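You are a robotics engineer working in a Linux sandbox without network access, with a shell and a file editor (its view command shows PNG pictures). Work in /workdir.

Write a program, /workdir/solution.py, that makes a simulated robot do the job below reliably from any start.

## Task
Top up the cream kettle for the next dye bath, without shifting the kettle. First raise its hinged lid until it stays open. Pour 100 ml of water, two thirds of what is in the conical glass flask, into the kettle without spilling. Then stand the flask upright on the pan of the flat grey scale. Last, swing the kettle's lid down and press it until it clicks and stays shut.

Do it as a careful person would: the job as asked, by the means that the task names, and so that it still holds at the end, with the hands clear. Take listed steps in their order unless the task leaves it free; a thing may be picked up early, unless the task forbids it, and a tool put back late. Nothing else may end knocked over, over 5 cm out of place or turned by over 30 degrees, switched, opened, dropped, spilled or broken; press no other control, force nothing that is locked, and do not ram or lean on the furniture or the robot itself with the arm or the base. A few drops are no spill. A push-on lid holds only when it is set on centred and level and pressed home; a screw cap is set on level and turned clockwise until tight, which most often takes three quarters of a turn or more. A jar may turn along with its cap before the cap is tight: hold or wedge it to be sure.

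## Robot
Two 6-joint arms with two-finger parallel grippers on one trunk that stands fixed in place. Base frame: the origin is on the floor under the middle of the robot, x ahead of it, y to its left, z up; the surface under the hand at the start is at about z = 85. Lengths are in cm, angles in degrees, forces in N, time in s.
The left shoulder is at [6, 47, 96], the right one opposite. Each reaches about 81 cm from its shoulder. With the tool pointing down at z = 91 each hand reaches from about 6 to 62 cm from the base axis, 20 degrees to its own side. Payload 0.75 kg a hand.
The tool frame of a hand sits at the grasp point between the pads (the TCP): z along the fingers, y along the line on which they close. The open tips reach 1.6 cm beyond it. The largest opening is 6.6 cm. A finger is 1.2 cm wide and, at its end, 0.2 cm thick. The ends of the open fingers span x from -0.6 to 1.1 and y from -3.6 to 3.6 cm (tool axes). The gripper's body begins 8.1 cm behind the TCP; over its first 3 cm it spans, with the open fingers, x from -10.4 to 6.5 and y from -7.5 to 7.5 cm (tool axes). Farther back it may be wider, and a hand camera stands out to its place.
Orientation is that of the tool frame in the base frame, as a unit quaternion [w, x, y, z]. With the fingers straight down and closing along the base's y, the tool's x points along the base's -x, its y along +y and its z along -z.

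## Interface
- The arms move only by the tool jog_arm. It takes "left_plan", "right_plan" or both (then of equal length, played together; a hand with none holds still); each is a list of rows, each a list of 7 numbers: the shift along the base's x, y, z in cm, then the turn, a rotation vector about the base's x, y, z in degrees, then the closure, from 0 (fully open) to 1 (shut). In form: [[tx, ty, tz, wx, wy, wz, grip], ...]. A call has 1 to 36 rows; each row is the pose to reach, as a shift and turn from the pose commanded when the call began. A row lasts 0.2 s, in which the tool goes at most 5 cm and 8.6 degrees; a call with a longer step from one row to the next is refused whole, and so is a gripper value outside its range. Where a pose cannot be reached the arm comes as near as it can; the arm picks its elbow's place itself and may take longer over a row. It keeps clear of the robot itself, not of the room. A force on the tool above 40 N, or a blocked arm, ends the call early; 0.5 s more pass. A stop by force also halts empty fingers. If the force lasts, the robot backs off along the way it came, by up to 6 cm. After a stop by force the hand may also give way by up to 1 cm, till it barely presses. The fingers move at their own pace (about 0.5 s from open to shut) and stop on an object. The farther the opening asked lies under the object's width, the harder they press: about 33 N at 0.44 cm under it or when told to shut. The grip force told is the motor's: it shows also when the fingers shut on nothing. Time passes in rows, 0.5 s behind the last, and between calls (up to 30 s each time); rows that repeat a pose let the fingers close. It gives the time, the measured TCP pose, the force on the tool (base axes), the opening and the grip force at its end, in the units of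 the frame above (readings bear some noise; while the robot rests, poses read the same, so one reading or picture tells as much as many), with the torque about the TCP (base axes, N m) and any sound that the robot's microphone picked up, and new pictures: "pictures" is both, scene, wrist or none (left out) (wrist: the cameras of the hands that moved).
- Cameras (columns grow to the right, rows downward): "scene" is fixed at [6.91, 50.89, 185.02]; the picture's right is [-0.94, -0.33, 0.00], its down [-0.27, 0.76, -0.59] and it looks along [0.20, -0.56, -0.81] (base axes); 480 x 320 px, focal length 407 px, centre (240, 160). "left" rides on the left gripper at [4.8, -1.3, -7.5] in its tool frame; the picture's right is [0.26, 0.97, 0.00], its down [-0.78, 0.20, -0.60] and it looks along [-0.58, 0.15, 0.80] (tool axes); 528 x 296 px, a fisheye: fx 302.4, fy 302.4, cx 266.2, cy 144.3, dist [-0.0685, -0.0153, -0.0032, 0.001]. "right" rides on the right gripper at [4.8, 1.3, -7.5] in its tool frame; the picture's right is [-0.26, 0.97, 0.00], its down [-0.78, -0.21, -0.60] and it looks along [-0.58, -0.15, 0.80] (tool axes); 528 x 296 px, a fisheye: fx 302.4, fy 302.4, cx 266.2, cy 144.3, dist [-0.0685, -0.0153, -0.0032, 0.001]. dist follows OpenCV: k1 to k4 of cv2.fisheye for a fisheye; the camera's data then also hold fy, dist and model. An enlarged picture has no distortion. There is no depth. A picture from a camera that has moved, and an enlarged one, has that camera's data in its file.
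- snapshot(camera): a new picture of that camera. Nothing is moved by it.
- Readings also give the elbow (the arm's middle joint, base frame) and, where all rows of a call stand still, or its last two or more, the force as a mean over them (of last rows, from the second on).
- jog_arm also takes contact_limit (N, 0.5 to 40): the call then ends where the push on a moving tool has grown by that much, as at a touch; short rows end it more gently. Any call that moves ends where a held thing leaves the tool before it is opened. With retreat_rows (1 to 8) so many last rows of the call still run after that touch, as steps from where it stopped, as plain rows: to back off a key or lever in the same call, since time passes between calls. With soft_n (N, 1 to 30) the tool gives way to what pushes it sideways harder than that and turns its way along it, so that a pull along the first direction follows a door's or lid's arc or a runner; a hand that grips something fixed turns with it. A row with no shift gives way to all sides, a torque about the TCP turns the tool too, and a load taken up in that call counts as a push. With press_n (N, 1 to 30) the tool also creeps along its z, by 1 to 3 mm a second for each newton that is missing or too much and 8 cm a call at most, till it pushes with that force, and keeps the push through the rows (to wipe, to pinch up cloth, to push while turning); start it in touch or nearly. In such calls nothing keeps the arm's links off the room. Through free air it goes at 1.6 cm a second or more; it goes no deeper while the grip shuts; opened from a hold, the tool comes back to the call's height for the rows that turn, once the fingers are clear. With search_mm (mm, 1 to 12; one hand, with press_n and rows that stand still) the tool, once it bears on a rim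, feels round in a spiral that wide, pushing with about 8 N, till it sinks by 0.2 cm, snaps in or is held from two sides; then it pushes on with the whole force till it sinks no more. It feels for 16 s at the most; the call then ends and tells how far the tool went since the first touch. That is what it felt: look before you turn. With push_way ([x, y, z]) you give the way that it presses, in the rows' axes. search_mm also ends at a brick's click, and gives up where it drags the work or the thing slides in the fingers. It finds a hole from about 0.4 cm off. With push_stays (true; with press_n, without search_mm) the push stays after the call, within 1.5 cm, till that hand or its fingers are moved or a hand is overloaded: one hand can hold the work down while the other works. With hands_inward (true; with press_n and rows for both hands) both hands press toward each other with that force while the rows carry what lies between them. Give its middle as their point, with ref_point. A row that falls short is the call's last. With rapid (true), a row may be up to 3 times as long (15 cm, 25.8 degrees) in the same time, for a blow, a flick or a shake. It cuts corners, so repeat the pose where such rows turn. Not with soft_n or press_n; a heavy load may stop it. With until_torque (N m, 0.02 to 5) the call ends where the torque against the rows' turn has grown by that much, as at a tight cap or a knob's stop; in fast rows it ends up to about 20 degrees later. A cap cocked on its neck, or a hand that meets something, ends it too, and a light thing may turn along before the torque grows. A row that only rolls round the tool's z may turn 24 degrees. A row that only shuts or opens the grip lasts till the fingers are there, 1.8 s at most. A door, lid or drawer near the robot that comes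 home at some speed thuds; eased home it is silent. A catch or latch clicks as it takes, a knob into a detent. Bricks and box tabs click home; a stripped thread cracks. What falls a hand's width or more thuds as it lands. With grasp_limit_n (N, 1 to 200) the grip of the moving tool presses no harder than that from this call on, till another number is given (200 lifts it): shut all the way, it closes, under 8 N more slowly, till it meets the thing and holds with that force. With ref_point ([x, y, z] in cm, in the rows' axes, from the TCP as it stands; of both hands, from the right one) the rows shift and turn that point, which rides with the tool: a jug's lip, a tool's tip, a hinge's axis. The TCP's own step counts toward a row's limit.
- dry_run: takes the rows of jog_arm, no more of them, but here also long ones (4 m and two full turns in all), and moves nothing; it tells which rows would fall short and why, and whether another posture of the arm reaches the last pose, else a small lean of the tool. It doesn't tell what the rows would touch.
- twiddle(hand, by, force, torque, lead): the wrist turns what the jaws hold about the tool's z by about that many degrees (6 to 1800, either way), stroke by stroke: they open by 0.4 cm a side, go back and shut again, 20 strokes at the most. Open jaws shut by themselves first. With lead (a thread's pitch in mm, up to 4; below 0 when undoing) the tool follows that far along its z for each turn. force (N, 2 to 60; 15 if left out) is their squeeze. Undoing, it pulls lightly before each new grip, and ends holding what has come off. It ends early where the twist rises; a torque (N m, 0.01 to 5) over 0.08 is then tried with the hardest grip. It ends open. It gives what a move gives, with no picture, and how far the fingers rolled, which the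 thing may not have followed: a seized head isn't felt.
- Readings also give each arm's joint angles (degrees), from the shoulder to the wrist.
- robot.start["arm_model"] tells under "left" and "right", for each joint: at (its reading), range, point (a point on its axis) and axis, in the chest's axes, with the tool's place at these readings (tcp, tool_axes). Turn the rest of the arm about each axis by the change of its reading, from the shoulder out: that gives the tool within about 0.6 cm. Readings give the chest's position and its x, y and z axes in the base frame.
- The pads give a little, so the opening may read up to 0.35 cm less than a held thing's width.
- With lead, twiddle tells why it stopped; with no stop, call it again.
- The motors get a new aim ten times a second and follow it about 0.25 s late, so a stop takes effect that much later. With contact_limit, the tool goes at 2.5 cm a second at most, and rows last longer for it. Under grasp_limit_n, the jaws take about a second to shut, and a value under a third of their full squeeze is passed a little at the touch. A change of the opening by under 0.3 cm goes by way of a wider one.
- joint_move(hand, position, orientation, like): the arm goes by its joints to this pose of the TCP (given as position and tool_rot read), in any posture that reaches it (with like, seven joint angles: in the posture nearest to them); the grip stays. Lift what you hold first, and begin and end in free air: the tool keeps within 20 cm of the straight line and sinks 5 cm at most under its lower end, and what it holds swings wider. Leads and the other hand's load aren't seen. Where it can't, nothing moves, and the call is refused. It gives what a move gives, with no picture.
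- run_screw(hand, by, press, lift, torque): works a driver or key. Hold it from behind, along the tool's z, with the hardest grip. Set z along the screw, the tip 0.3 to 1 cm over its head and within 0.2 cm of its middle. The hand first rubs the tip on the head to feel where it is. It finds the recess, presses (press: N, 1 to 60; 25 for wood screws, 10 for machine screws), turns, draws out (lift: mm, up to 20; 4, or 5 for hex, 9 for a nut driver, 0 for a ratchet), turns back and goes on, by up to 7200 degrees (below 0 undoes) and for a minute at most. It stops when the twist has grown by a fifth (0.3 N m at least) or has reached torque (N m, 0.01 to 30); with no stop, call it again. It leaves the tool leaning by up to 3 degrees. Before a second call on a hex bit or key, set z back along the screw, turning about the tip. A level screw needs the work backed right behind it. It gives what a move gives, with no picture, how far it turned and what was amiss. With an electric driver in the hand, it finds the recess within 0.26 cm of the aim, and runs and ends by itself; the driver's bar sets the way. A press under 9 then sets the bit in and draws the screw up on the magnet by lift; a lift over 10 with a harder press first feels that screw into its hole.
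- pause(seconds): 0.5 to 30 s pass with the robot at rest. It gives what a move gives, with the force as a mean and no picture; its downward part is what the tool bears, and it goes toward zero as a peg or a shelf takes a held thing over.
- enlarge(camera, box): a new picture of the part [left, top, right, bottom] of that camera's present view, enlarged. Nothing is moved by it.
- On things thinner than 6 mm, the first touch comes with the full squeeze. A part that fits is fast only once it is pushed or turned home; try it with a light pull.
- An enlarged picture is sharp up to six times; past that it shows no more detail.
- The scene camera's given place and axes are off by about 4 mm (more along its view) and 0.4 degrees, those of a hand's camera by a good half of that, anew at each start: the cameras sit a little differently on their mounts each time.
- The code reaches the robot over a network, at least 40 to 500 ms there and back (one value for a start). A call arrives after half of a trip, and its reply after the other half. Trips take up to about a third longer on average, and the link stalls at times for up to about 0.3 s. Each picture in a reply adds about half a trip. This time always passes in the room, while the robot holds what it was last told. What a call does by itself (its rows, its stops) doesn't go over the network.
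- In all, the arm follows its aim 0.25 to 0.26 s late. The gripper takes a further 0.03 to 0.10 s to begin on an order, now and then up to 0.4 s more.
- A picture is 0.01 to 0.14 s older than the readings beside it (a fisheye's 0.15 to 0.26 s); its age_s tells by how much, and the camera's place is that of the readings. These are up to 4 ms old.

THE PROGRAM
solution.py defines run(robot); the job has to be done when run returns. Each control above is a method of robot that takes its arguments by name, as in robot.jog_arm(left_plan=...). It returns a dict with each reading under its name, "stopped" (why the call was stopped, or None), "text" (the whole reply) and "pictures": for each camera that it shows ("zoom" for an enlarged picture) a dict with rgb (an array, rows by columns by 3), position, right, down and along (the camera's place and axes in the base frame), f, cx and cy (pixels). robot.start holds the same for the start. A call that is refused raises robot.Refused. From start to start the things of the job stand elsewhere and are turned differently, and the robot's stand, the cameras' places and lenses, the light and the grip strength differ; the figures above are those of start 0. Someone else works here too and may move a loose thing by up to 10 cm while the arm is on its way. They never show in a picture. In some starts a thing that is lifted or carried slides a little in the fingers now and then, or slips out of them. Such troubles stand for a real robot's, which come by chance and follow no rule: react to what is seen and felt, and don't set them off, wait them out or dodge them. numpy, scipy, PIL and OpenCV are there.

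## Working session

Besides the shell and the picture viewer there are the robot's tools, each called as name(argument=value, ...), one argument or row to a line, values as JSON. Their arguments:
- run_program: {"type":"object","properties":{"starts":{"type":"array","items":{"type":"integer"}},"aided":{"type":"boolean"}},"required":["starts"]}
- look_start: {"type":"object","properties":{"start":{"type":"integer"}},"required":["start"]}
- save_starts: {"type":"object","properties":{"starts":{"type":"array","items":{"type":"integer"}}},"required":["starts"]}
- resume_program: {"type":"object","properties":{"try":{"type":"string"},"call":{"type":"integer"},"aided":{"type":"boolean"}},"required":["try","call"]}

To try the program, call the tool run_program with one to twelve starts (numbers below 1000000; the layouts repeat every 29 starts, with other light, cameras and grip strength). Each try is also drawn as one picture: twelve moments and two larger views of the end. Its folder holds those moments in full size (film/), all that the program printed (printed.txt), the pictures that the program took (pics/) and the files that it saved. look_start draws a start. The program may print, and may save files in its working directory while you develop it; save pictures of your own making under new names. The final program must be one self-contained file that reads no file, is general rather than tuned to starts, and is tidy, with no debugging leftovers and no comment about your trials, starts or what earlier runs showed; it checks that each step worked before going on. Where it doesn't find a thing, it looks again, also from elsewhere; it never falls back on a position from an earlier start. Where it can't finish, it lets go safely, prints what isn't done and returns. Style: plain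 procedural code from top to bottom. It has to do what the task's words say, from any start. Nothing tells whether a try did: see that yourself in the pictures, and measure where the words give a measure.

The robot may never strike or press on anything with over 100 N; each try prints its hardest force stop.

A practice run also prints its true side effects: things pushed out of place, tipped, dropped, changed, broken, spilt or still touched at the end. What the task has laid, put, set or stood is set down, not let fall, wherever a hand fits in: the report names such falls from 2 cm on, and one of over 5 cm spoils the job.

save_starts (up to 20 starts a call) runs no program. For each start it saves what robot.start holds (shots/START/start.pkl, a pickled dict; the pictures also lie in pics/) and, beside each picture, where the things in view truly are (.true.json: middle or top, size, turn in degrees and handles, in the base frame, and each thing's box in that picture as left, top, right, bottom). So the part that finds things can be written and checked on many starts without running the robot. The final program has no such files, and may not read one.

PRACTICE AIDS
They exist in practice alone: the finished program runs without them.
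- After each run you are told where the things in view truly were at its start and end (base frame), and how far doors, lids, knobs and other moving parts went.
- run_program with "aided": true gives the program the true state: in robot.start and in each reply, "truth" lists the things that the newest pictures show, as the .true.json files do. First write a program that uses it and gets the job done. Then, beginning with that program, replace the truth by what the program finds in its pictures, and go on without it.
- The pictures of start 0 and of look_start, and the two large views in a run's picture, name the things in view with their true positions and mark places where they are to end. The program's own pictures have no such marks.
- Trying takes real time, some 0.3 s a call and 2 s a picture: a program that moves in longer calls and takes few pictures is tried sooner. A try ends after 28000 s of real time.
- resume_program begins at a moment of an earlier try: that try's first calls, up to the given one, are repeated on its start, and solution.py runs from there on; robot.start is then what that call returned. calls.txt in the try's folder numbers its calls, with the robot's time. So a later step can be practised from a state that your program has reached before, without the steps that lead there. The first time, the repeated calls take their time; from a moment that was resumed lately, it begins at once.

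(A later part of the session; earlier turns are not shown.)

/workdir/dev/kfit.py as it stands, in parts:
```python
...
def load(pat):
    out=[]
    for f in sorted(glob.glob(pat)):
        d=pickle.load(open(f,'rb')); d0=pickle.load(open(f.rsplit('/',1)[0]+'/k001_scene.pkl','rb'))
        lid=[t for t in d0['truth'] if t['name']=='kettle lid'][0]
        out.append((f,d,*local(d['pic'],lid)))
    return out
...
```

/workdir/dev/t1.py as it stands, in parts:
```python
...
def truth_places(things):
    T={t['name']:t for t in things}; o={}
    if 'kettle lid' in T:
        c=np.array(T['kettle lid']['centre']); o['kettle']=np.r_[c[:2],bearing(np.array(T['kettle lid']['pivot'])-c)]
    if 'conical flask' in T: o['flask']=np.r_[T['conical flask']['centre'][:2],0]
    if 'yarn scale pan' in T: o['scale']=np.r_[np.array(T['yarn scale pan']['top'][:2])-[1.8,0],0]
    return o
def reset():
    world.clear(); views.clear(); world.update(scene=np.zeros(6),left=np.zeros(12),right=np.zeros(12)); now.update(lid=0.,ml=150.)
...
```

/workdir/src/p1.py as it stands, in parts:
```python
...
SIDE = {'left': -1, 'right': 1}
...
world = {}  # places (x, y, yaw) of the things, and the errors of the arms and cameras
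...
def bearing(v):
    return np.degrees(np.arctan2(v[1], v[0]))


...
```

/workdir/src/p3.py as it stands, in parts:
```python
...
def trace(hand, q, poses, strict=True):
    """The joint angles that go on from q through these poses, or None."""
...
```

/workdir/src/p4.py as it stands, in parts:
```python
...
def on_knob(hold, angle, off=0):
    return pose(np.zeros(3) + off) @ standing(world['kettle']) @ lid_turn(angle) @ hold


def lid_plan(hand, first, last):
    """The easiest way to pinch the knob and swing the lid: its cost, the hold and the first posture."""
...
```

```bash
cd /workdir && cat src/p3.py
```

```text
# -------------------------------------------------------------------------------------- room

def arm_balls(hand, q, opening):
    """Balls (x, y, z, radius) that cover the arm. The first four are the ends of the fingers."""
    tool, elbow, wrist = forward(hand, q)
    finger = [(.2, .2, .9, .8), (0, .5, -1.2, .7), (0, .8, -2.8, 1.1), (0, 1.3, -4.6, 1.6), (0, 1.6, -6.8, 1.9)]
    balls = np.array([(x, s * (opening / 2 + y), z, r) for x, y, z, r in finger for s in (1, -1)] + [
        (0, 5.3, -9.8, 2.5), (0, -5.3, -9.8, 2.5), (0, 2.6, -9.8, 2.8), (0, -2.6, -9.8, 2.8),
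        (5.3, 1.3 * SIDE[hand], -8.2, 1.5), (3.5, 0, -9.8, 1.8), (-4.5, 0, -10.5, 2.2), (-7.8, 0, -10.4, 3.1),
        (0, 0, -13.5, 3.5), (0, 0, -17, 3.5), (0, 0, -20, 4)])
    balls[:, :3] = apply(tool, balls[:, :3])
    return np.vstack([balls, np.c_[np.linspace(wrist, elbow, 8)[1:], np.full(7, 4.)]])


def self_gap(hand, q):
    """How far the hand keeps from its own arm's base and upper arm, as the robot reckons it."""
    read = q - world[hand][6:]
    balls, upper = arm_balls(hand, read, OPENING)[:20], unit(forward(hand, read)[1] - SHOULDER[hand])
    off = balls[:, :3] - SHOULDER[hand]
    return (np.minimum(corner(norm(off[:, :2], axis=1), off[:, 2]),
                       norm(off - np.maximum(off @ upper, 0)[:, None] * upper, axis=1)) - balls[:, 3]).min() - 6


def clearance(hand, q, opening=OPENING, lid=None, at=None, hold=None):
    """The least gap between the arm, with the flask that it holds, and all that is round it.

    at names a thing that the hand is taking hold of; hold is the tool's pose in the held flask's frame.
    """
    balls = arm_balls(hand, q, opening)
    x, y, z, r = balls.T
    gaps = [z - r - TABLE - CLUTTER * (1 if at == 'flask' or hold is not None else 2),
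            np.maximum(68 - x, z - 120) - r, np.hypot(x + 3, y) - r - 6]
    if q[2] > 110:
        gaps.append(self_gap(hand, q))
    if 'flask' in world and hold is None and at != 'flask':
        gaps.append(corner(np.hypot(x - world['flask'][0], y - world['flask'][1]) - 4.2, z - TABLE - 16.5) - r)
    if 'kettle' in world:
        if hold is not None:
            glass = apply(forward(hand, q)[0] @ inv(hold), GLASS)
            balls = np.vstack([balls, np.c_[glass, np.zeros(len(glass))]])
        balls = balls[4:] if at == 'kettle' else balls
        near = apply(inv(standing(world['kettle'])), balls[:, :3])
        gaps.append(np.minimum(kettle_gap(near, now['lid'] if lid is None else lid),
                               norm(near - [-6.3, 0, 17.7], axis=1) - 2.4) - balls[:, 3])
    return min(gap.min() for gap in gaps)


GLASS = rings([(np.interp(z, *FLASK_CONE.T[::-1]), z) for z in np.linspace(0, 14.5, 9)], 12)
CLUTTER = 1.2


def comfortable(q):
    """Away from the joints' stops and from the postures in which the tool is hard to steer."""
    return min((q - LOWEST).min(), (HIGHEST - q).min()) > 6 and q[2] > 18 and 13 < abs(q[4]) < 112


def between(a, b, step=2., turn=5.):
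    """Poses on the straight way from a to b, b included."""
    twist = rotvec(b[:3, :3] @ a[:3, :3].T)
    n = int(max(norm(b[:3, 3] - a[:3, 3]) / step, norm(twist) / turn)) + 1
    return [pose(a[:3, 3] + (b - a)[:3, 3] * s, rot(twist * s) @ a[:3, :3]) for s in np.arange(1, n + 1) / n]


def trace(hand, q, poses, strict=True):
    """The joint angles that go on from q through these poses, or None."""
    path = []
    for tool in poses:
        postures = [p for p in inverse(hand, tool) if p[4] * q[4] > 0]
        if not postures or abs(postures[0] - q).max() > 60 or strict and not comfortable(postures[0]):
            return None
        q = postures[0]
        path.append(q)
    return path


def route(hand, start, goal, gap):
    """Corners of a way through joint space that keeps this gap, or None."""
    ends = [(q, clearance(hand, q) - .3) for q in (start, goal)]

    def free(a, b):
        return all(clearance(hand, q) > min(gap, *(c + abs(q - end).max() / 30 for end, c in ends))
                   for q in np.linspace(a, b, int(abs(b - a).max() / 4) + 2))

    if free(start, goal):
        return [goal]
    dice = np.random.default_rng(0)
    for wide in np.linspace(.3, 2.5, 500):
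        shift = dice.normal([0, -12, -8, 0, 0, 0], [18, 15, 18, 25, 25, 25]) * wide
        for shares in ([.5], [.1, .9]):
            corners = [start + (goal - start) * s + shift for s in shares] + [goal]
            if all(comfortable(q) and clearance(hand, q) > gap for q in corners[:-1]) and all(
                    free(a, b) for a, b in zip([start] + corners, corners)):
                return corners
    return None


# ------------------------------------------------------------------------------------ moving

def call(name, **arguments):
    reply = getattr(now['robot'], name)(**arguments)
    now.update({key: value for key, value in reply.items() if value is not None})
    return reply


def need(condition, complaint):
    if not condition:
        raise RuntimeError(complaint)


def lag(hand, q, way):
    """How far the joints trail their command, by friction and weight, when they go this way."""
    tool, elbow, wrist = forward(hand, q)
    upper, fore, grasp = np.array([elbow - SHOULDER[hand], wrist - elbow, tool[:3, 2]]) @ heading(q[0])
    on_elbow = .111 * fore + .63 * grasp
    on_shoulder = on_elbow + .203 * upper
    return (way * np.array([.24, .55 + .11 * abs(on_shoulder), .58, .33, .38, .28])
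            - [0, .22 * on_shoulder, .12 * on_elbow, 0, 0, 0])


def hop(hand, aim):
    """A joint move to the posture with these readings. Tells whether the arm got there."""
    tool, s = forward(hand, aim)[0], SIDE[hand]
    like = np.array([s * aim[0], aim[1] - 11.3, 0, aim[2] + 11.2, s * aim[3], aim[4], s * aim[5]])
    turn = np.roll(Rotation.from_matrix(tool[:3, :3]).as_quat(), 1)
    try:
        reply = call('joint_move', hand=hand, position=tool[:3, 3].tolist(), orientation=turn.tolist(),
                     like=like.tolist())
    except now['robot'].Refused:
        return False
    now[hand + ' aim'] = read_joints(hand) if reply['stopped'] else aim
    return not reply['stopped']


def travel(hand, goal, gap=4.):
    """Takes the empty hand to a posture by short joint moves. Tells whether it got there."""
    corners = route(hand, joints(hand), goal, gap)
    if corners is None:
        return False
    now[hand + ' lead'] = np.zeros((3, 6))
    for a, b in zip([joints(hand)] + corners, corners):
        for q in np.linspace(a, b, int((abs(b - a) / [30, 25, 30, 60, 45, 90]).max()) + 2)[1:]:
            aim = q - world[hand][6:] + lag(hand, q, np.sign(b - a))
            aim[4] = np.copysign(max(abs(aim[4]), 10), aim[4])
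            if not hop(hand, aim) and drive(hand, np.linspace(joints(hand), q, 12)[1:])['stopped']:
                return False
    return True


def park(hand):
    need(travel(hand, PARKED) or travel(hand, PARKED, 2.), f'the {hand} arm found no way back')


def drive(hand, path, free=True, **options):
    """Moves through true joint angles, a row each, leading every joint by its lag.

    After a move through free air, what the joints missed goes into their next lead.
    Gives the last reply, with the text of all.
    """
    q, way, lead = joints(hand), np.zeros(6, int), now[hand + ' lead']
    aims = [now[hand + ' aim']]
    for target in path:
        moves = abs(target - q) > .06
        way, q = np.where(moves, np.sign(target - q), way).astype(int), np.where(moves, target, q)
        aim = np.where(way, q - world[hand][6:] + lag(hand, q, way) + lead[way, range(6)], aims[-1])
        rows = len(between(forward(hand, aims[-1])[0], forward(hand, aim)[0], 4.5, 8))
        aims += list(np.linspace(aims[-1], aim, rows + 1)[1:])
    text = ''
    for first in range(0, len(aims) - 1, 36):
        start, *tools = [forward(hand, aim)[0] for aim in aims[first:first + 37]]
        plan = [[*(tool - start)[:3, 3], *rotvec(tool @ inv(start)), now[hand + ' grip']] for tool in tools]
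        reply = call('jog_arm', **{hand + '_plan': np.array(plan).tolist()}, **options)
        text += reply['text']
        now[hand + ' aim'] = aims[first + len(plan)]
        if reply['stopped'] or 'out of reach' in reply['text']:
            now[hand + ' aim'] = read_joints(hand) + (0 if reply['stopped'] else lag(hand, q, 0))
            return dict(reply, text=text, stopped=reply['stopped'] or 'out of reach')
    if free:
        missed = lead[way, range(6)] + q - joints(hand)
        lead[way, range(6)] = np.clip(missed, -1, 1)
        now[hand + ' aim'] = now[hand + ' aim'] - (missed - lead[way, range(6)])
    return dict(reply, text=text)


def move(hand, *poses, step=2., turn=5., **options):
    """Moves the tool in straight lines through these poses."""
    line = [tool for a, b in zip((tool_pose(hand),) + poses, poses) for tool in between(a, b, step, turn)]
    path = trace(hand, joints(hand), line, strict=False)
    need(path, f'the {hand} arm cannot reach on')
    return drive(hand, path, **options)


def settle(hand, tool, within=.12):
    """Corrects a small miss of the tool's pose."""
    for _ in range(3):
        miss = difference(tool, tool_pose(hand), 0)
        if norm(miss[:3]) < within and norm(miss[3:]) < 5 * within or move(hand, tool)['stopped']:
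            break


def grip(hand, opening, **options):
    now[hand + ' grip'] = 1 - opening / OPENING
    return call('jog_arm', **{hand + '_plan': [[0] * 6 + [now[hand + ' grip']]] * 3}, **options)


# ----------------------------------------------------------------------------------- looking

def photograph(camera, point=None, radius=None):
    """A new picture, enlarged round a point if one is given. The arms are blanked in the scene's."""
    if point is None:
        pic = prepare(camera, call('snapshot', camera=camera)['pictures'][camera])
        now[camera + ' picture'] = pic
    else:
        whole = now[camera + ' picture']
        at = apply(inv(camera_pose(whole, world)), point)
        size = np.array(whole['usable'].shape[::-1])
        half = size / 2 * np.clip(2 * radius * whole['f'] / norm(at) / size[1], 1 / 6, .98)
        centre = np.clip(project(whole, at), half, size - half)
        box = np.r_[centre - half, centre + half].astype(int).tolist()
        pic = prepare(camera, call('enlarge', camera=camera, box=box)['pictures']['zoom'])
    if camera == 'scene':
        for hand in SIDE:
            balls = arm_balls(hand, joints(hand), now[hand + '_gripper_width'])
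            at = apply(inv(camera_pose(pic, world)), balls[:, :3])
            for uv, r in zip(project(pic, at), (balls[:, 3] + .5) * pic['f'] / np.maximum(at[:, 2], 10)):
                cv2.circle(pic['usable'], np.clip(uv, -9e3, 9e3).astype(int).tolist(), int(r), 0, -1)
    return pic


def calibrated(camera):
    return camera == 'scene' or sum(view['camera'] == camera for view in views) >= 3


def examine(pic, thing, place, turns=(0,), span=14):
    """Fits a thing near a place, trying these turns of it. The fit also tells the place found."""
    def shape(eye):
        return edges(thing, eye)

    camera = camera_pose(pic, world)
    rolls, slack = [0], [1.5, 1.5, .4, .5, .5, 6]
    if not calibrated(pic['camera']):
        rolls, span, slack = range(-8, 9, 2), 45, [2, 2, 2, 4, 4, 6]
    guesses = [pose(turn=[0, 0, roll]) @ inv(camera) @ standing(place + [0, 0, turn])
               for roll in rolls for turn in turns]
    seen = slide(pic, guesses, shape, span)
    found = fit(pic, seen, shape, MIDDLE[thing], slack)
    there = camera @ found['seen']
    middle = apply(there, MIDDLE[thing] * UP)
    sight = middle - camera[:3, 3]
    middle += sight * np.clip((TABLE + MIDDLE[thing] - middle[2]) / min(sight[2], -1), -.1, .1)
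    return dict(found, at=np.r_[middle[:2], bearing(there[:, 0])])


def search(camera, thing):
    """Looks for a thing all over a camera's view of the bench, and notes it if it is found."""
    whole = photograph(camera)
    turns = {'kettle': range(0, 360, 8), 'scale': (-6, 0, 6, 174, 180, 186), 'flask': (0,)}[thing]
    for place in candidates(whole, thing):
        pic = photograph(camera, apply(standing(place), MIDDLE[thing] * UP), RADIUS[thing]) \
            if camera == 'scene' else whole
        found = examine(pic, thing, place, turns, 40)
        if found['quality'] > GOOD[thing]:
            forget(thing)
            world[thing] = found['at']
            remember(pic, thing, found)
            return True
    return False


GOOD = {'kettle': .3, 'flask': .3, 'scale': .35}


def camera_postures(hand, target, wishes, gap):
    """Postures that turn the hand's camera to a target from (azimuth, elevation, distance, roll)."""
    postures = []
    for azimuth, elevation, distance, roll in wishes:
        along = -heading(bearing(SHOULDER[hand] - target) + azimuth, elevation)
        camera = pose(target - distance * along,
                      axes(along, np.cross(along, unit(np.cross(along, UP)))) @ rot([0, 0, roll]))
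        postures += [q for q in inverse(hand, camera @ inv(now[hand + ' picture']['mount']))
                     if comfortable(q) and max(abs(q[3]), abs(q[5])) < 125 and clearance(hand, q) > gap]
    return postures


def find(thing):
    """Looks for a thing with the scene camera, and then from the hands."""
    if search('scene', thing):
        return
    forget(thing)
    for hand in (['right', 'left'] if thing == 'flask' else ['left', 'right']):
        travel(hand, PARKED - [25 * SIDE[hand], 0, 0, 0, 0, 0])
        if search('scene', thing):
            return
        for swing in (0, 25, 50):
            if travel(hand, PARKED + [swing * SIDE[hand], 0, -10, 0, 0, 0]) and search(hand, thing):
                return
        travel(hand, PARKED)
    need(False, f'the {thing} was not found')


def has_moved(thing, hand=None):
    """Checks on a thing with the hand's camera, else the scene's, and finds it anew if it has moved."""
    for camera in [hand, 'scene'] if hand else ['scene']:
        middle = apply(standing(world[thing]), MIDDLE[thing] * UP)
        pic = photograph(camera) if camera == hand else photograph(camera, middle, RADIUS[thing])
        found = examine(pic, thing, world[thing])
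        if found['quality'] > GOOD[thing]:
            change = found['at'] - world[thing]
            moved = norm(change[:2]) > .8 or thing != 'flask' and abs((change[2] + 180) % 360 - 180) > 4
            if moved:
                forget(thing)
                world[thing] = found['at']
            if moved or camera == hand:
                remember(pic, thing, found)
            return moved
    before = world[thing]
    return search('scene', thing) and norm((world[thing] - before)[:2]) > .8


def calibrate(hand, thing, count):
    """Views a thing from postures that differ widely, which tells the errors of the arm's readings."""
    wishes = list(itertools.product(range(-75, 76, 25), (25, 40, 55), (26, 34), (-70, -35, 0, 35, 70)))
    tried = [view['joints'] for view in views if view['camera'] == hand]
    goal = len(tried) + count
    for _ in range(2 * count + 2):
        if sum(view['camera'] == hand for view in views) >= goal:
            return
        gap, here = 4. if calibrated(hand) else 7., joints(hand)
        postures = camera_postures(hand, apply(standing(world[thing]), MIDDLE[thing] * UP), wishes, gap)
        need(postures, f'the {hand} hand cannot look at the {thing}')
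        weights = np.array([2, 2, 1.5, 1, 1, .7])
        q = max(postures, key=lambda q: min([110] + [norm((q - other) * weights) for other in tried])
                - .5 * abs(q - here).max())
        tried.append(q)
        if travel(hand, q, gap):
            call('pause', seconds=.5)
            has_moved(thing)
            pic = photograph(hand)
            found = examine(pic, thing, world[thing], span=30)
            if found['quality'] > GOOD[thing]:
                remember(pic, thing, found)
    need(calibrated(hand), f'the {hand} camera does not show the {thing}')
```

```bash
cd /workdir && cat src/p4.py src/p5.py
```

```text
# ----------------------------------------------------------------------------------- the lid

BACK_OFF = pose([0, 0, -6.])
KNOB_OPENING = 4.6


def on_knob(hold, angle, off=0):
    return pose(np.zeros(3) + off) @ standing(world['kettle']) @ lid_turn(angle) @ hold


def lid_plan(hand, first, last):
    """The easiest way to pinch the knob and swing the lid: its cost, the hold and the first posture."""
    best = np.inf, None, None
    angles = np.linspace(first, last, 9)
    for azimuth, slope, flip in itertools.product(range(0, 360, 15), (18, 28, 45), (1, -1)):
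        turn = axes(-heading(azimuth, slope), flip * heading(azimuth + 90))
        hold = pose(KNOB - .1 * UP - turn @ [.25, 0, .7], turn)
        swing = [on_knob(hold, angle) for angle in angles]
        for q in inverse(hand, swing[0] @ BACK_OFF):
            path = trace(hand, q, [swing[0] @ BACK_OFF, *swing, swing[-1] @ BACK_OFF])
            if not path:
                continue
            cost = abs(np.diff(path[1:-1], axis=0)).sum(0) @ [1, 1, 1, 1, 1, .5] + .1 * abs(q - PARKED).sum()
            if cost < best[0] and all(clearance(hand, p, 4.6, angle, at='kettle') > .9
                                      for p, angle in zip(path, [first, *angles, last])):
                best = cost, hold, q
    return best


def lid_angle(camera):
    """How far a camera sees the lid stand open, or None if its picture does not tell."""
    middle = apply(standing(world['kettle']), 21 * UP)
    pic = photograph(camera, middle, 17) if camera == 'scene' else photograph(camera)
    seen = inv(camera_pose(pic, world)) @ standing(world['kettle'])
    body = fit(pic, seen, lambda eye: body_edges(eye, now['lid']), MIDDLE['kettle'], [.3] * 3 + [.4] * 3, (5, 3))
    seen = body['seen'] if body['quality'] > GOOD['kettle'] else seen
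    angles = np.arange(-1., 90)
    scores = [agreement(pic, seen, lid_edges(inv(seen)[:3, 3], angle)) for angle in angles]
    return angles[np.argmax(scores)] if max(scores) > 1.8 * np.median(scores) else None


def pinch_knob(hand, hold, angle):
    """Centres the open fingers on the knob by sight and shuts them.

    Gives how far from its reckoned place the knob was seen, or None if it is not held.
    """
    move(hand, on_knob(hold, angle) @ pose([0, 0, -2.5]))
    settle(hand, on_knob(hold, angle) @ pose([0, 0, -2.5]), .3)
    off = np.zeros(3)
    for attempt in range(6):
        if move(hand, on_knob(hold, angle, off))['stopped']:
            return None
        settle(hand, on_knob(hold, angle, off))
        pic = photograph(hand)
        camera, kettle = camera_pose(pic, world), standing(world['kettle'])
        found = fit(pic, inv(camera) @ pose(off) @ kettle, lambda eye: lid_edges(eye, angle), KNOB[2],
                    [.15] * 3 + [.2] * 3, (12, 8, 5, 3))
        if found['quality'] > .2:
            off = apply((camera @ found['seen'] - kettle) @ lid_turn(angle), KNOB)
        if (abs(difference(on_knob(hold, angle, off), tool_pose(hand), 0)[:3]) < [.17, .08, .3]).all():
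            break
    grip(hand, 0, grasp_limit_n=10)
    return off if 1.8 < now[hand + '_gripper_width'] < 2.6 else None


def swing(hand, hold, first, last, off):
    angles = np.linspace(first, last, int(abs(last - first) / 3) + 2)[1:]
    path = trace(hand, joints(hand), [on_knob(hold, angle, off) for angle in angles], strict=False)
    need(path, f'the {hand} arm cannot follow the lid')
    return drive(hand, path, free=False)


def let_go_of_knob(hand):
    grip(hand, KNOB_OPENING)
    move(hand, tool_pose(hand) @ BACK_OFF)


def take_knob(first, last):
    """Pinches the knob for a swing between these angles. Gives the hand, the hold and its offset."""
    for _ in range(6):
        hand = min(SIDE, key=lambda hand: lid_plan(hand, first, last)[0] + 60 * (hand == 'right'))
        if hand != now.get('lid hand', hand):
            park(now['lid hand'])
        now['lid hand'] = hand
        if not any(view['camera'] == hand and view['place'].startswith('kettle') for view in views):
            calibrate(hand, 'kettle', 4)
        _, hold, q = lid_plan(hand, first, last)
        need(hold is not None, 'neither hand can reach the knob of the lid')
        grip(hand, KNOB_OPENING)
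        if travel(hand, q, 3.) and not has_moved('kettle', hand):
            off = pinch_knob(hand, hold, first)
            if off is not None:
                return hand, hold, off
            let_go_of_knob(hand)
        has_moved('kettle')
    need(False, 'the knob of the lid could not be pinched')


def note_lid(hand):
    """Looks how far the lid stands open."""
    for camera in ('scene', hand):
        angle = lid_angle(camera)
        if angle is not None:
            now['lid'] = LID_OPEN if angle > 72 else 0. if angle < 3 else angle
            return
    need(False, 'the lid cannot be seen')


def open_lid():
    for last in (80, 82, 84):
        first = now['lid']
        hand, hold, off = take_knob(first, last)
        swing(hand, hold, first, last, off)
        now['lid'] = LID_OPEN
        let_go_of_knob(hand)
        call('pause', seconds=1.)
        note_lid(hand)
        if now['lid'] == LID_OPEN:
            return park(hand)
    need(False, 'the lid does not stay open')


def shut_lid():
    for _ in range(3):
        first = now['lid']
        hand, hold, off = take_knob(first, 0)
        heard = swing(hand, hold, first, 5, off)['text']
        for depth in np.arange(0, 2.1, .4):
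            if 'click' in heard:
                break
            heard = move(hand, pose(-depth * UP) @ on_knob(hold, 0, off), step=.25, free=False)['text']
        now['lid'] = 0.
        let_go_of_knob(hand)
        call('pause', seconds=1.)
        note_lid(hand)
        if now['lid'] == 0 and 'click' in heard:
            return park(hand)
    need(False, 'the lid did not click shut')


# --------------------------------------------------------------------------------- the flask

FROM_FLASK = pose([0, 0, -6.])
LIFT = 7.
NECK = 12.2


def neck_hold(slope):
    """The tool's pose in the flask's frame: on the neck, sloping down, with the camera on top."""
    turn = axes(heading(0, -slope), heading(-90))
    return pose(NECK * UP - turn @ [.25, 0, -.3], turn)


def raised(flask, by):
    return pose(by * UP) @ flask


def on_pan(azimuth):
    return pose(apply(standing(world['scale']), PAN), [0, 0, azimuth])


def pouring(style, tilt):
    """The flask's pose as it tips to one side, its lip coming in over the kettle's mouth."""
    lip, azimuth, side, away = style
    early = max(0, 1 - tilt / 70) * np.array(away)
    return (pose(apply(standing(world['kettle']), lip), [0, 0, azimuth])
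            @ pose((early + [0, .8, 0]) * [1, side, 1], [side * tilt, 0, 0]) @ pose([0, side * 1.8, -14.5]))


def room(path, hold):
    """The least gap along a path with the flask in the hand."""
    gap = 2.5
    for q in path or []:
        gap = min(gap, clearance('right', q, 3.4, hold=hold))
        if gap < 1.2:
            break
    return gap if path and gap >= 1.2 else 0


def carry_path(q, goal, hold):
    """Joint angles that take the upright flask to a pose, swinging round the shoulder, or None."""
    start = forward('right', q)[0]
    for rise in (0, 6, 12):
        for end in inverse('right', goal @ hold):
            if end[4] * q[4] < 0:
                continue
            twist = rotvec(goal @ hold @ inv(start))
            tools = []
            for s in np.linspace(0, 1, int(abs(end - q).max() / 3.5) + 4)[1:]:
                wrist = forward('right', q + (end - q) * s)[2] + rise * np.sin(np.pi * s) * UP
                tools.append(pose(wrist, rot(twist * s) @ start[:3, :3]) @ pose([0, 0, HAND]))
            path = trace('right', q, tools)
            if room(path, hold):
                return path
    return None


def pour_styles(hold):
    """The ways to hold the tipped flask over the kettle, best first, each with a posture in it."""
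    found = []
    radial = bearing(world['kettle'] - SHOULDER['right'])
    spots = [(-.5, 0), (-2, 0), (1, 0), (-.5, 1.5), (-.5, -1.5)]
    for azimuth, side, spot in itertools.product(radial + np.arange(-100, 101, 8), (1, -1), spots):
        for height in (24, 25, 26.5, 28, 30, 32, 34, 36):
            style = np.array([*spot, height]), azimuth, side
            tools = [pouring((*style, 0), tilt) @ hold for tilt in (97, 84, 70)]
            paths = list(filter(None, [trace('right', q, tools) for q in inverse('right', tools[0])]))
            gap = paths and room(paths[0], hold)
            for path in paths if gap else []:
                ease = min(abs(path[1][4]), path[1][2] - 8, 30) / 15 - abs(azimuth - radial) / 100
                found.append((gap + ease - .35 * height - .4 * norm(np.add(spot, [.5, 0])), style, path[-1]))
            if gap > 2 if paths else True:
                break
    return [plan[1:] for plan in sorted(found, key=lambda plan: -plan[0])]


def set_down_path(q, hold):
    """The way from this posture to above the pan, and the flask's pose on the pan, or None."""
    azimuth = bearing((forward('right', q)[0] @ inv(hold))[:, 0]) - q[0]
    azimuth += bearing(world['scale'] - SHOULDER['right'])
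    for turn in sorted(range(-60, 61, 10), key=abs):
        goal = on_pan(azimuth + turn)
        path = carry_path(q, raised(goal, 5), hold)
        down = path and trace('right', path[-1], [goal @ hold, goal @ hold @ FROM_FLASK])
        if down and room(down[:1], hold) and clearance('right', down[1], at='flask') > 1:
            return path, goal
    return None


def pour_plan(postures, hold):
    """A style of pouring that can be reached from one of these postures: the style, which one, the way."""
    for style, tipped in pour_styles(hold)[:60]:
        for away in ((0, 12, 3), (-8, 10, 1), (-15, 4, 1), (-4, 7, 8), (0, 0, 13), (-16, 0, 5)):
            tools = [pouring((*style, away), tilt) @ hold for tilt in range(60, -1, -10)]
            path = trace('right', tipped, tools)
            if not room(path, hold):
                continue
            for q in [q for q in postures if (q * path[-1])[3:5].min() > 0][:3]:
                way = carry_path(q, pouring((*style, away), 0), hold)
                if way and abs(way[-1] - path[-1]).max() < 1 and set_down_path(way[-1], hold):
                    return (*style, away), q, way
    return None


def flask_plan():
    """How to take the flask so that it can be tipped and set down: the hold and the posture before it."""
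    plans = []
    for slope in (20, 11, 32):
        hold, grasps = neck_hold(slope), []
        for azimuth in range(-180, 180, 6):
            flask = standing([*world['flask'][:2], azimuth])
            tools = [flask @ hold @ FROM_FLASK, flask @ hold, raised(flask, LIFT) @ hold]
            for path in filter(None, [trace('right', q, tools) for q in inverse('right', tools[0])]):
                if min(clearance('right', q, at='flask') for q in path) > 1.2:
                    strain = max(6 - min(self_gap('right', q) for q in path), 0) + abs(path[0][4]) / 30
                    grasps.append((strain + max(path[0][2] - 140, 0) / 5, tuple(path[-1]), path[0]))
        before = {lifted: q for _, lifted, q in sorted(grasps)}
        plan = before and pour_plan([np.array(q) for q in before], hold)
        if plan:
            plans.append((plan[0][0][2], slope, hold, before[tuple(plan[1])], plan))
            if plan[0][0][2] < 27:
                break
    return min(plans)[2:] if plans else None
```

```bash
cd /workdir && cat src/p6.py dev/hook.py dev/x8.py dev/b.sh
```

```text
def flask_pose():
    return tool_pose('right') @ inv(now['hold'])


def flask_tilt():
    return np.degrees(np.arccos(flask_pose()[2, 2]))


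def in_fingers():
    return 2.7 < now['right_gripper_width'] < 4.2


def carry(path):
    need(path, 'there is no way on for the flask')
    stopped = drive('right', path)['stopped']
    need(in_fingers(), 'the flask left the fingers')
    need(not stopped, f'the arm with the flask was stopped: {stopped}')


def check_hold():
    """Sees how the flask lies in the fingers now."""
    pic = photograph('right')
    seen = inv(camera_pose(pic, world)) @ flask_pose()
    steps = itertools.product((0, -.4, .4), [0], (0, .5, -.5, -1, -1.5), [0], [0], [0])
    fits = [fit(pic, seen @ nudge(step, NECK), bare_edges, NECK, [.3, .1, .3, .3, 3, .01], (12, 8, 5, 3))
            for step in np.array(list(steps))]
    best = max(fits, key=lambda found: found['quality'])
    if best['quality'] > GOOD['flask']:
        now['hold'] = inv(nudge(difference(seen, best['seen'], NECK) * [1, 0, 1, 0, 1, 0], NECK)) @ now['hold']


def take_flask():
    """Takes the flask by the neck and lifts it."""
    if not calibrated('right'):
        calibrate('right', 'flask', 3)
    if not any(view['camera'] == 'right' and view['place'].startswith('scale') for view in views):
        calibrate('right', 'scale', 2)
    for _ in range(6):
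        plan = flask_plan()
        need(plan, 'there is no way to take the flask and tip it over the kettle')
        hold, q = plan[:2]
        azimuth = bearing(forward('right', q)[0][:, 2])
        grip('right', OPENING)
        if not travel('right', q, 3.):
            has_moved('flask')
            continue
        for back in (3., 0.):
            if has_moved('flask', 'right'):
                break
            flask = standing([*world['flask'][:2], azimuth])
            if move('right', flask @ hold @ pose([0, 0, -back]))['stopped']:
                break
        else:
            settle('right', flask @ hold, .2)
            grip('right', 0, grasp_limit_n=200)
            now.update({'hold': hold, 'flask home': flask})
            if in_fingers():
                move('right', raised(flask, 1.5) @ hold, step=.5)
            if in_fingers():
                move('right', raised(flask, LIFT) @ hold)
            if in_fingers():
                return forget('flask')
            now['hold'] = None
            grip('right', OPENING)
        move('right', forward('right', q)[0])
        has_moved('flask', 'right')
    need(False, 'the flask could not be taken')


def tip(style, last, step):
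    first = flask_tilt()
    tilts = np.linspace(first, last, int(abs(last - first) / step) + 2)[1:]
    carry(trace('right', joints('right'), [pouring(style, tilt) @ now['hold'] for tilt in tilts], strict=False))


def pour(tilt):
    """Tips the flask over the kettle as far as this, and rights it. Gives the tilt that it reached."""
    for _ in range(4):
        check_hold()
        has_moved('kettle')
        plan = pour_plan([joints('right')], now['hold'])
        need(plan, 'there is no way to tip the flask over the kettle')
        style, _, path = plan
        carry(path)
        if has_moved('kettle'):
            continue
        check_hold()
        tip(style, 62, 4)
        if not has_moved('kettle'):
            break
        tip(style, 0, 4)
    else:
        need(False, 'the kettle keeps moving')
    check_hold()
    tip(style, 72, 2)
    tip(style, tilt - 1.5, .7)
    for _ in range(3):
        if tilt - flask_tilt() > .2:
            roll = np.array([0, 0, 0, 0, 0, style[2] * (tilt - flask_tilt())])
            carry([joints('right') + roll * share for share in (.3, .7, 1)])
    call('pause', seconds=3.)
    reached = flask_tilt()
    tip(style, 65, 4)
    tip(style, 0, 4)
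    return reached


def over_pan():
    """Takes the flask to above the pan. Gives the pose in which it is to stand there."""
    for _ in range(4):
        check_hold()
        has_moved('scale')
        way = set_down_path(joints('right'), now['hold'])
        need(way, 'there is no way to the scale')
        carry(way[0])
        if not has_moved('scale'):
            return way[1]
    need(False, 'the scale keeps moving')


def water_left():
    """How many ml the scene camera sees in the upright flask, or None."""
    amounts, readings = np.arange(20., 165), []
    for seconds in (2., .7, .6):
        call('pause', seconds=seconds)
        pic = photograph('scene', apply(flask_pose(), 6 * UP), 8)
        seen = slide(pic, [inv(camera_pose(pic, world)) @ flask_pose()], bare_edges, 30)
        found = fit(pic, seen, bare_edges, MIDDLE['flask'], [.5, .5, .5, .7, .7, .01])
        if found['quality'] > GOOD['flask']:
            eye = inv(found['seen'])[:3, 3]
            scores = [agreement(pic, found['seen'], surface_edges(eye, ml)) for ml in amounts]
            if max(scores) > .15:
                readings.append(amounts[np.argmax(scores)])
    return np.median(readings) if readings else None


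def stand_flask(goal):
    """Lowers the flask till it bears on what is under this pose, lets go and draws back."""
    check_hold()
    move('right', raised(goal, 1.2) @ now['hold'])
    settle('right', raised(goal, 1.2) @ now['hold'], .2)
    move('right', raised(goal, -.5) @ now['hold'], step=.3, free=False)
    grip('right', OPENING)
    now['hold'] = None
    move('right', tool_pose('right') @ FROM_FLASK)
    world['flask'] = np.r_[goal[:2, 3], 0]


def top_up():
    take_flask()
    wanted, tilt = FULL_ML - POUR_ML, 92.
    for _ in range(4):
        reached = pour(tilt)
        now['on pan'] = over_pan()
        left = water_left()
        need(left, 'the water in the flask cannot be seen')
        now['ml'] = left
        if left < wanted + 5:
            return
        tilt = reached + (left - wanted - 1) / 7.


def weigh():
    stand_flask(now['on pan'])
    park('right')


def run(robot):
    begin(robot)
    for thing in ('kettle', 'flask', 'scale'):
        find(thing)
    open_lid()
    top_up()
    weigh()
    shut_lid()


# ======== DEV HOOK
import pickle as _pk, time as _tm
_log=open('log.txt','w'); _n=[0]
def L(*a):
    print(f"[{now.get('t',0):.1f}]",*[np.round(x,2).tolist() if isinstance(x,(np.ndarray,float,list)) else x for x in a],file=_log,flush=True)
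def truth_places(things):
    T={t['name']:t for t in things}; o={}
    if 'kettle lid' in T:
        c=np.array(T['kettle lid']['centre']); o['lid']=T['kettle lid']['now']
    if 'kettle' in T: k=T['kettle']; o['kettle']=np.r_[(np.array(k['centre'])-2.8*heading(k['yaw']))[:2],k['yaw']]
    if 'conical flask' in T: o['flask']=np.r_[T['conical flask']['centre'],T['conical flask']['tilt']]
    if 'yarn scale pan' in T: o['scale']=np.r_[np.array(T['yarn scale pan']['top'][:2])-[1.8,0],0]
    return o
def TR(): return {k:np.round(v,1).tolist() for k,v in truth_places(now.get('truth',[])).items()}
_call=call
def call(name,**a):
    _q0=read_joints(a.get('hand','left'))
    try: r=_call(name,**a)
    except Exception as e: L('REFUSED',name,str(e)[:300]); raise
    extra=[l for l in r['text'].split('\n') if l and not l.startswith(('left_','right_','chest','t:','truth','left joints','right joints'))]
    if name not in('snapshot','enlarge'):
        h=a.get('hand') or ('left' if 'left_plan' in a else 'right')
        L(' call',_n[0]+1,name,h,len(a.get(h+'_plan',[])),'q',read_joints(h).round().astype(int),'F',now[h+'_contact_force'],'w',now[h+'_gripper_width'],now[h+'_grip_force'],r['stopped'] or '',' | '.join(extra)[:300])
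    _n[0]+=1
    if name=='joint_move' and not r['stopped']:
        j=a['like']; s=SIDE[h]; print(h,*_q0.round(2),s*j[0],j[1]+11.3,j[3]-11.2,s*j[4],j[5],s*j[6],*read_joints(h).round(2),file=_lag,flush=True)
    return r
_lag=open('lag.txt','w')
_drive=drive
def drive(hand,path,**k):
    q0=read_joints(hand); r=_drive(hand,path,**k)
    L('  drive miss',difference(forward(hand,path[-1])[0],tool_pose(hand),0),'dq',read_joints(hand)-q0,'lag',now[hand+' aim']-read_joints(hand)); return r
_fit=fit; _k=[0]
def fit(pic,seen,shape,middle,slack,*a,**k):
    r=_fit(pic,seen,shape,middle,slack,*a,**k); _k[0]+=1
    im=cv2.resize(pic['rgb'],None,fx=2,fy=2,interpolation=cv2.INTER_CUBIC)
    for u,v in in_picture(pic,r['seen'],shape(inv(r['seen'])[:3,3]))[1]*2: cv2.circle(im,(int(u),int(v)),1,(255,0,0),-1)
    cv2.imwrite(f'f{_k[0]:03d}_{pic["camera"]}.jpg',im[...,::-1]); L(' fit',_k[0],pic['camera'],middle,'q',float(r['quality'])); return r
_photograph=photograph
def photograph(camera,*a):
    pic=_photograph(camera,*a)
    _pk.dump(dict(pic={k:v for k,v in pic.items() if k not in('layers','maps')},world=dict(world),now={k:v for k,v in now.items() if k not in('robot','pictures') and 'picture' not in k}),open(f'k{_n[0]:03d}_{camera}.pkl','wb')); return pic
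_remember=remember
def remember(pic,thing,found):
    _remember(pic,thing,found); L(' remember',thing,world[thing],pic['camera'],world[pic['camera']],'misfit',[float(round(norm(misfit(v,world)),1)) for v in views],TR().get(thing,''))
def begin(robot):
    now.clear(); world.clear(); views.clear()
    now.update(robot.start, robot=robot, lid=0., ml=FULL_ML)
    world.update(scene=np.zeros(6), left=np.zeros(12), right=np.zeros(12))
    for hand in SIDE:
        now.update({hand + ' grip': 0., hand + ' aim': read_joints(hand), hand + ' lead': np.zeros((3, 6))})
        if hand in robot.start['pictures']: now[hand + ' picture'] = prepare(hand, robot.start['pictures'][hand])
def restore(robot,f):
    w,v,n=_pk.load(open('/workdir/runs/'+f,'rb')); world.update(w); views.extend(v); now.update(n); now.update(robot=robot)
def save(tag):
    _pk.dump((dict(world),list(views),{k:v for k,v in now.items() if k not in('robot','pictures','truth')}),open(f'state_{tag}.pkl','wb')); L('SAVED',tag,'after call',_n[0])
def _wrap(name,after=None):
    f=globals()[name]
    def g(*a,**k):
        L('>>',name); r=f(*a,**k); L('<<',name,str(r)[:60] if name in('water_left','lid_angle','has_moved','pour','pinch_knob') else '',TR())
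        if after: after(r)
        return r
    globals()[name]=g
for _f in ('take_knob','pinch_knob','swing','lid_angle','water_left','pour','has_moved','let_go_of_knob','over_pan'): _wrap(_f)
_wrap('check_hold',lambda r:L('HOLD',difference(inv(neck_hold(np.degrees(np.arcsin(-now['hold'][2,2])))),inv(now['hold']),NECK),'slope',float(np.degrees(np.arcsin(-now['hold'][2,2]))),'pose',apply(flask_pose(),7.25*UP),float(flask_tilt())))
for _f in ('open_lid','take_flask','top_up','weigh','shut_lid'): _wrap(_f,lambda r,n=_f:save(n))
_wrap('stand_flask',lambda r:cv2.imwrite('display.png',photograph('scene',apply(standing(world['scale']),np.array([-4,0,2.])),9)['rgb'][...,::-1]))
_f0=fit
def fit(pic,seen,shape,middle,*a,**k):
    return (_fit if middle==NECK else _f0)(pic,seen,shape,middle,*a,**k)
#!/bin/bash
cd /workdir; cat src/p[0-9].py dev/hook.py "$@" > solution.py; python3 -c "import ast;ast.parse(open('solution.py').read())"
```

```bash
cd /workdir && cat dev/t7.py dev/ed.py dev/mont.py dev/t12.py; ls runs | tail -30; ls shots | head -50
```

```text
from t1 import *
import glob
exec(''.join(open(f).read() for f in sorted(glob.glob('/workdir/src/p[3-5].py'))))
for s in map(int,sys.argv[1:]) if sys.argv[1:] else range(29):
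    reset(); world.update(truth_places(json.load(open(f'/workdir/shots/{s}/pics/000_scene.true.json'))['things']))
    t=time.time(); c=[lid_plan(h,0,82)[0] for h in SIDE]; t1=time.time(); now['lid']=82.; P=flask_plan(); rad=bearing(world['kettle']-SHOULDER['right'])
    print(s,np.round(c),f'{t1-t:.1f}s',P and (round(np.degrees(np.arcsin(-P[0][2,2]))),P[1].round().astype(int).tolist(),round(self_gap('right',P[1]),1),P[2][0][0].tolist(),round(P[2][0][1]-rad),*P[2][0][2:],P[2][2][-1].round().astype(int).tolist()),f'{time.time()-t1:.1f}s',flush=True)
def sub(f,a,b,n=1):
    f='/workdir/'+f; s=open(f).read(); assert s.count(a)>=1,('missing',a[:60]); assert n==0 or s.count(a)==n,('many',a[:60]); open(f,'w').write(s.replace(a,b))
def cut(f,a,b,new):
    f='/workdir/'+f; s=open(f).read(); i=s.index(a); j=s.index(b,i+1) if b else len(s); open(f,'w').write(s[:i]+new+s[j:])
import sys,glob,pickle,numpy as np
from PIL import Image,ImageDraw
def mont(fs,cols=3,w=640,out='/workdir/pics/a.png'):
    ims=[]
    for f in fs:
        if isinstance(f,str):
            im=Image.fromarray(pickle.load(open(f,'rb'))['pic']['rgb']) if f.endswith('pkl') else Image.open(f).convert('RGB'); lab='/'.join(f.split('/')[-3:])[-40:]
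        else: im=Image.fromarray(f[0]); lab=f[1]
        im=im.resize((w,int(w*im.size[1]/im.size[0])),Image.LANCZOS); ImageDraw.Draw(im).text((3,3),lab,fill=(255,255,0)); ims.append(im)
    h=max(i.size[1] for i in ims); M=Image.new('RGB',(w*cols,h*((len(ims)+cols-1)//cols)))
    for i,im in enumerate(ims): M.paste(im,((i%cols)*w,(i//cols)*h))
    M.save(out)
if __name__=='__main__':
    mont(sys.argv[3:],int(sys.argv[1]),int(sys.argv[2]))
from t1 import *
import glob
from mont import mont
exec(''.join(open(f).read() for f in sorted(glob.glob('/workdir/src/p[3-5].py'))))
def loadk(f):
    d=pickle.load(open('/workdir/runs/'+f,'rb')); world.clear(); world.update(d['world']); now.update(d['now']); p=d['pic']; u=p['usable']; q=prepare(p['camera'],p); q['usable']=u; return q
def bare(eye):
    cone=outline(rings(FLASK_CONE),eye,.3)
    return np.vstack([cone[cone[:,2]<10.4],outline(rings(FLASK_LIP),eye,.25)])
if __name__=='__main__':
  ims=[]
  for f,ml in (('021_start3/k003_scene.pkl',150),('021_start3/k009_scene.pkl',150),('019_start3/k141_scene.pkl',68),(sorted(glob.glob('/workdir/runs/019_start13/k1*scene.pkl'))[-2][14:],73)):
    pic=loadk(f); flask=tool_pose('right')@inv(now['hold']); cam=camera_pose(pic,world)
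    seen=slide(pic,[inv(cam)@flask],bare,25); r=fit(pic,seen,bare,6,[.5,.5,.5,.7,.7,.01])
    M=np.arange(20,170,2.); S=[]
    for m in M:
        e=curve(rings(water_profile(m)[1:]),.2,True); e=e[facing(e,inv(r['seen'])[:3,3])]
        _,uv,n=in_picture(pic,r['seen'],e); way=np.round(bearing(n.T)/15).astype(int)%12
        S.append(edge_maps(pic)[way,uv[:,1].astype(int),uv[:,0].astype(int)].mean())
    S=np.array(S); print(f,ml,round(r['quality'],2),difference(flask,cam@r['seen'],6).round(2),M[S.argmax()],S.max().round(2),np.median(S).round(2))
    ims.append((draw(pic,r['seen'],np.vstack([bare(inv(r['seen'])[:3,3]),curve(rings(water_profile(ml)[1:]),.4,True)]),3)[:,300:1150],f))
  mont(ims,2,850)
007_start15
007_start16
007_start2
007_start9
008_start13
008_start2
008_start3
009_start21
009_start27
010_start21
010_start27
011_start2
011_start3
012_start3
013_start1
013_start13
013_start3
014_start3
015_start3
016_start13
016_start3
017_start3
018_start13
018_start3
019_start13
019_start3
020_start3
021_start3
022_start12
022_start3
0
1
10
11
12
13
14
15
16
17
18
19
2
20
21
22
23
24
25
26
27
28
29
3
30
31
32
33
34
35
36
37
38
39
4
5
6
7
8
9
```

View /workdir/start0/pics/000_scene.png

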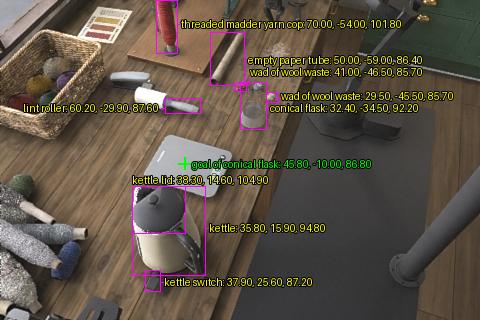

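```bash
cd /workdir/dev && cat t1.py | head -60; cat > t13.py <<'E'
from t1 import *
import glob
exec(''.join(open(f).read() for f in sorted(glob.glob('/workdir/src/p[3-5].py'))))
for s in range(29):
    reset(); world.update(truth_places(json.load(open(f'/workdir/shots/{s}/pics/000_scene.true.json'))['things']))
    out=[]
    for h in SIDE:
        c,hold,q=lid_plan(h,0,82)
        if hold is None: out.append(None); continue
        path=trace(h,q,[on_knob(hold,a) for a in np.linspace(0,82,9)])
        out.append((round(c),round(np.degrees(np.arcsin(-hold[2,2]))),round(bearing(-hold[:,2])),'elbow',int(min(p[2] for p in path)),int(max(p[2] for p in path))))
    print(s,world['kettle'].round(),out,flush=True)
E
python3 t13.py
```

```text
import sys,json,pickle,time; sys.path.insert(0,'/workdir/dev')
exec(open('/workdir/src/p1.py').read()+open('/workdir/src/p2.py').read())
def truth_places(things):
    T={t['name']:t for t in things}; o={}
    if 'kettle lid' in T:
        c=np.array(T['kettle lid']['centre']); o['kettle']=np.r_[c[:2],bearing(np.array(T['kettle lid']['pivot'])-c)]
    if 'conical flask' in T: o['flask']=np.r_[T['conical flask']['centre'][:2],0]
    if 'yarn scale pan' in T: o['scale']=np.r_[np.array(T['yarn scale pan']['top'][:2])-[1.8,0],0]
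    return o
def reset():
    world.clear(); views.clear(); world.update(scene=np.zeros(6),left=np.zeros(12),right=np.zeros(12)); now.update(lid=0.,ml=150.)
def draw(pic,seen,edge,s=2):
    im=cv2.resize(pic['rgb'],None,fx=s,fy=s,interpolation=cv2.INTER_CUBIC)
    for u,v in in_picture(pic,seen,edge)[1]*s: cv2.circle(im,(int(u),int(v)),1,(255,0,0),-1)
    return im
if __name__=='__main__':
  for s in range(40):
    reset(); d=pickle.load(open(f'/workdir/shots/{s}/start.pkl','rb')); now.update(d)
    P=truth_places(json.load(open(f'/workdir/shots/{s}/pics/000_scene.true.json'))['things']); pic=prepare('scene',d['pictures']['scene']); line=f'{s}'
    for th in P:
        t=time.time(); C=candidates(pic,th); e=[norm((c-P[th])[:2]) for c in C]; k=int(np.argmin(e))
        line+=f' | {th} #{k} {e[k]:.1f} {C[k][2]:.0f} {time.time()-t:.1f}s'
    print(line)
0 [ 38.  15. 153.] [(159, 18, -75, 'elbow', 88, 115), (148, 18, 60, 'elbow', 45, 49)]
1 [35.  9. -7.] [(149, 18, 60, 'elbow', 61, 73), (144, 18, -60, 'elbow', 42, 51)]
2 [ 48.  14. -66.] [None, None]
3 [38. 12. 72.] [(229, 18, 120, 'elbow', 81, 101), None]
4 [30.  3. -1.] [(142, 18, 60, 'elbow', 71, 80), (142, 18, -60, 'elbow', 63, 71)]
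5 [30. 10. 10.] [(143, 18, 60, 'elbow', 93, 99), (178, 18, -75, 'elbow', 22, 58)]
6 [32.  6.  7.] [(142, 18, 60, 'elbow', 80, 87), (157, 18, -60, 'elbow', 34, 50)]
7 [39. 10. 72.] [(228, 18, 120, 'elbow', 76, 97), None]
8 [ 38.  10. -24.] [None, (143, 18, -60, 'elbow', 54, 56)]
9 [45. 10.  5.] [(155, 18, 60, 'elbow', 45, 60), None]
10 [32. 17. 32.] [(151, 18, 60, 'elbow', 114, 117), None]
11 [29.  5.  7.] [(143, 18, 60, 'elbow', 87, 93), (147, 18, -60, 'elbow', 50, 62)]
12 [ 32.  16. -74.] [None, (255, 18, -75, 'elbow', 34, 75)]
13 [  38.   16. -137.] [(164, 18, -75, 'elbow', 118, 119), None]
14 [ 44.  16. 111.] [(177, 18, 90, 'elbow', 77, 111), None]
15 [ 42.  11. 124.] [(172, 18, 75, 'elbow', 68, 99), None]
16 [ 36.  12. -66.] [None, (250, 18, -90, 'elbow', 44, 80)]
17 [  34.   15. -157.] [(189, 18, -60, 'elbow', 122, 132), (251, 18, 75, 'elbow', 42, 78)]
18 [44.  8. 19.] [(139, 18, 60, 'elbow', 66, 74), None]
19 [ 45.  10. -92.] [(161, 18, -60, 'elbow', 44, 59), (261, 18, -60, 'elbow', 43, 73)]
20 [  38.   11. -125.] [(151, 18, -60, 'elbow', 95, 98), None]
21 [  38.   15. -152.] [(184, 18, -60, 'elbow', 116, 125), (266, 18, 60, 'elbow', 43, 72)]
22 [ 33.  11. 106.] [(166, 18, 75, 'elbow', 93, 119), None]
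23 [38.  3.  7.] [(142, 18, 60, 'elbow', 60, 69), (182, 18, -75, 'elbow', 22, 61)]
24 [33. 12. 88.] [(183, 18, 90, 'elbow', 96, 123), None]
25 [37. 14. -3.] [(151, 18, 75, 'elbow', 69, 92), None]
26 [32.  6. 71.] [(207, 18, 105, 'elbow', 85, 111), None]
27 [39. 13. 29.] [(145, 18, 60, 'elbow', 95, 99), None]
28 [34. 11. 21.] [(145, 18, 60, 'elbow', 97, 100), None]
```

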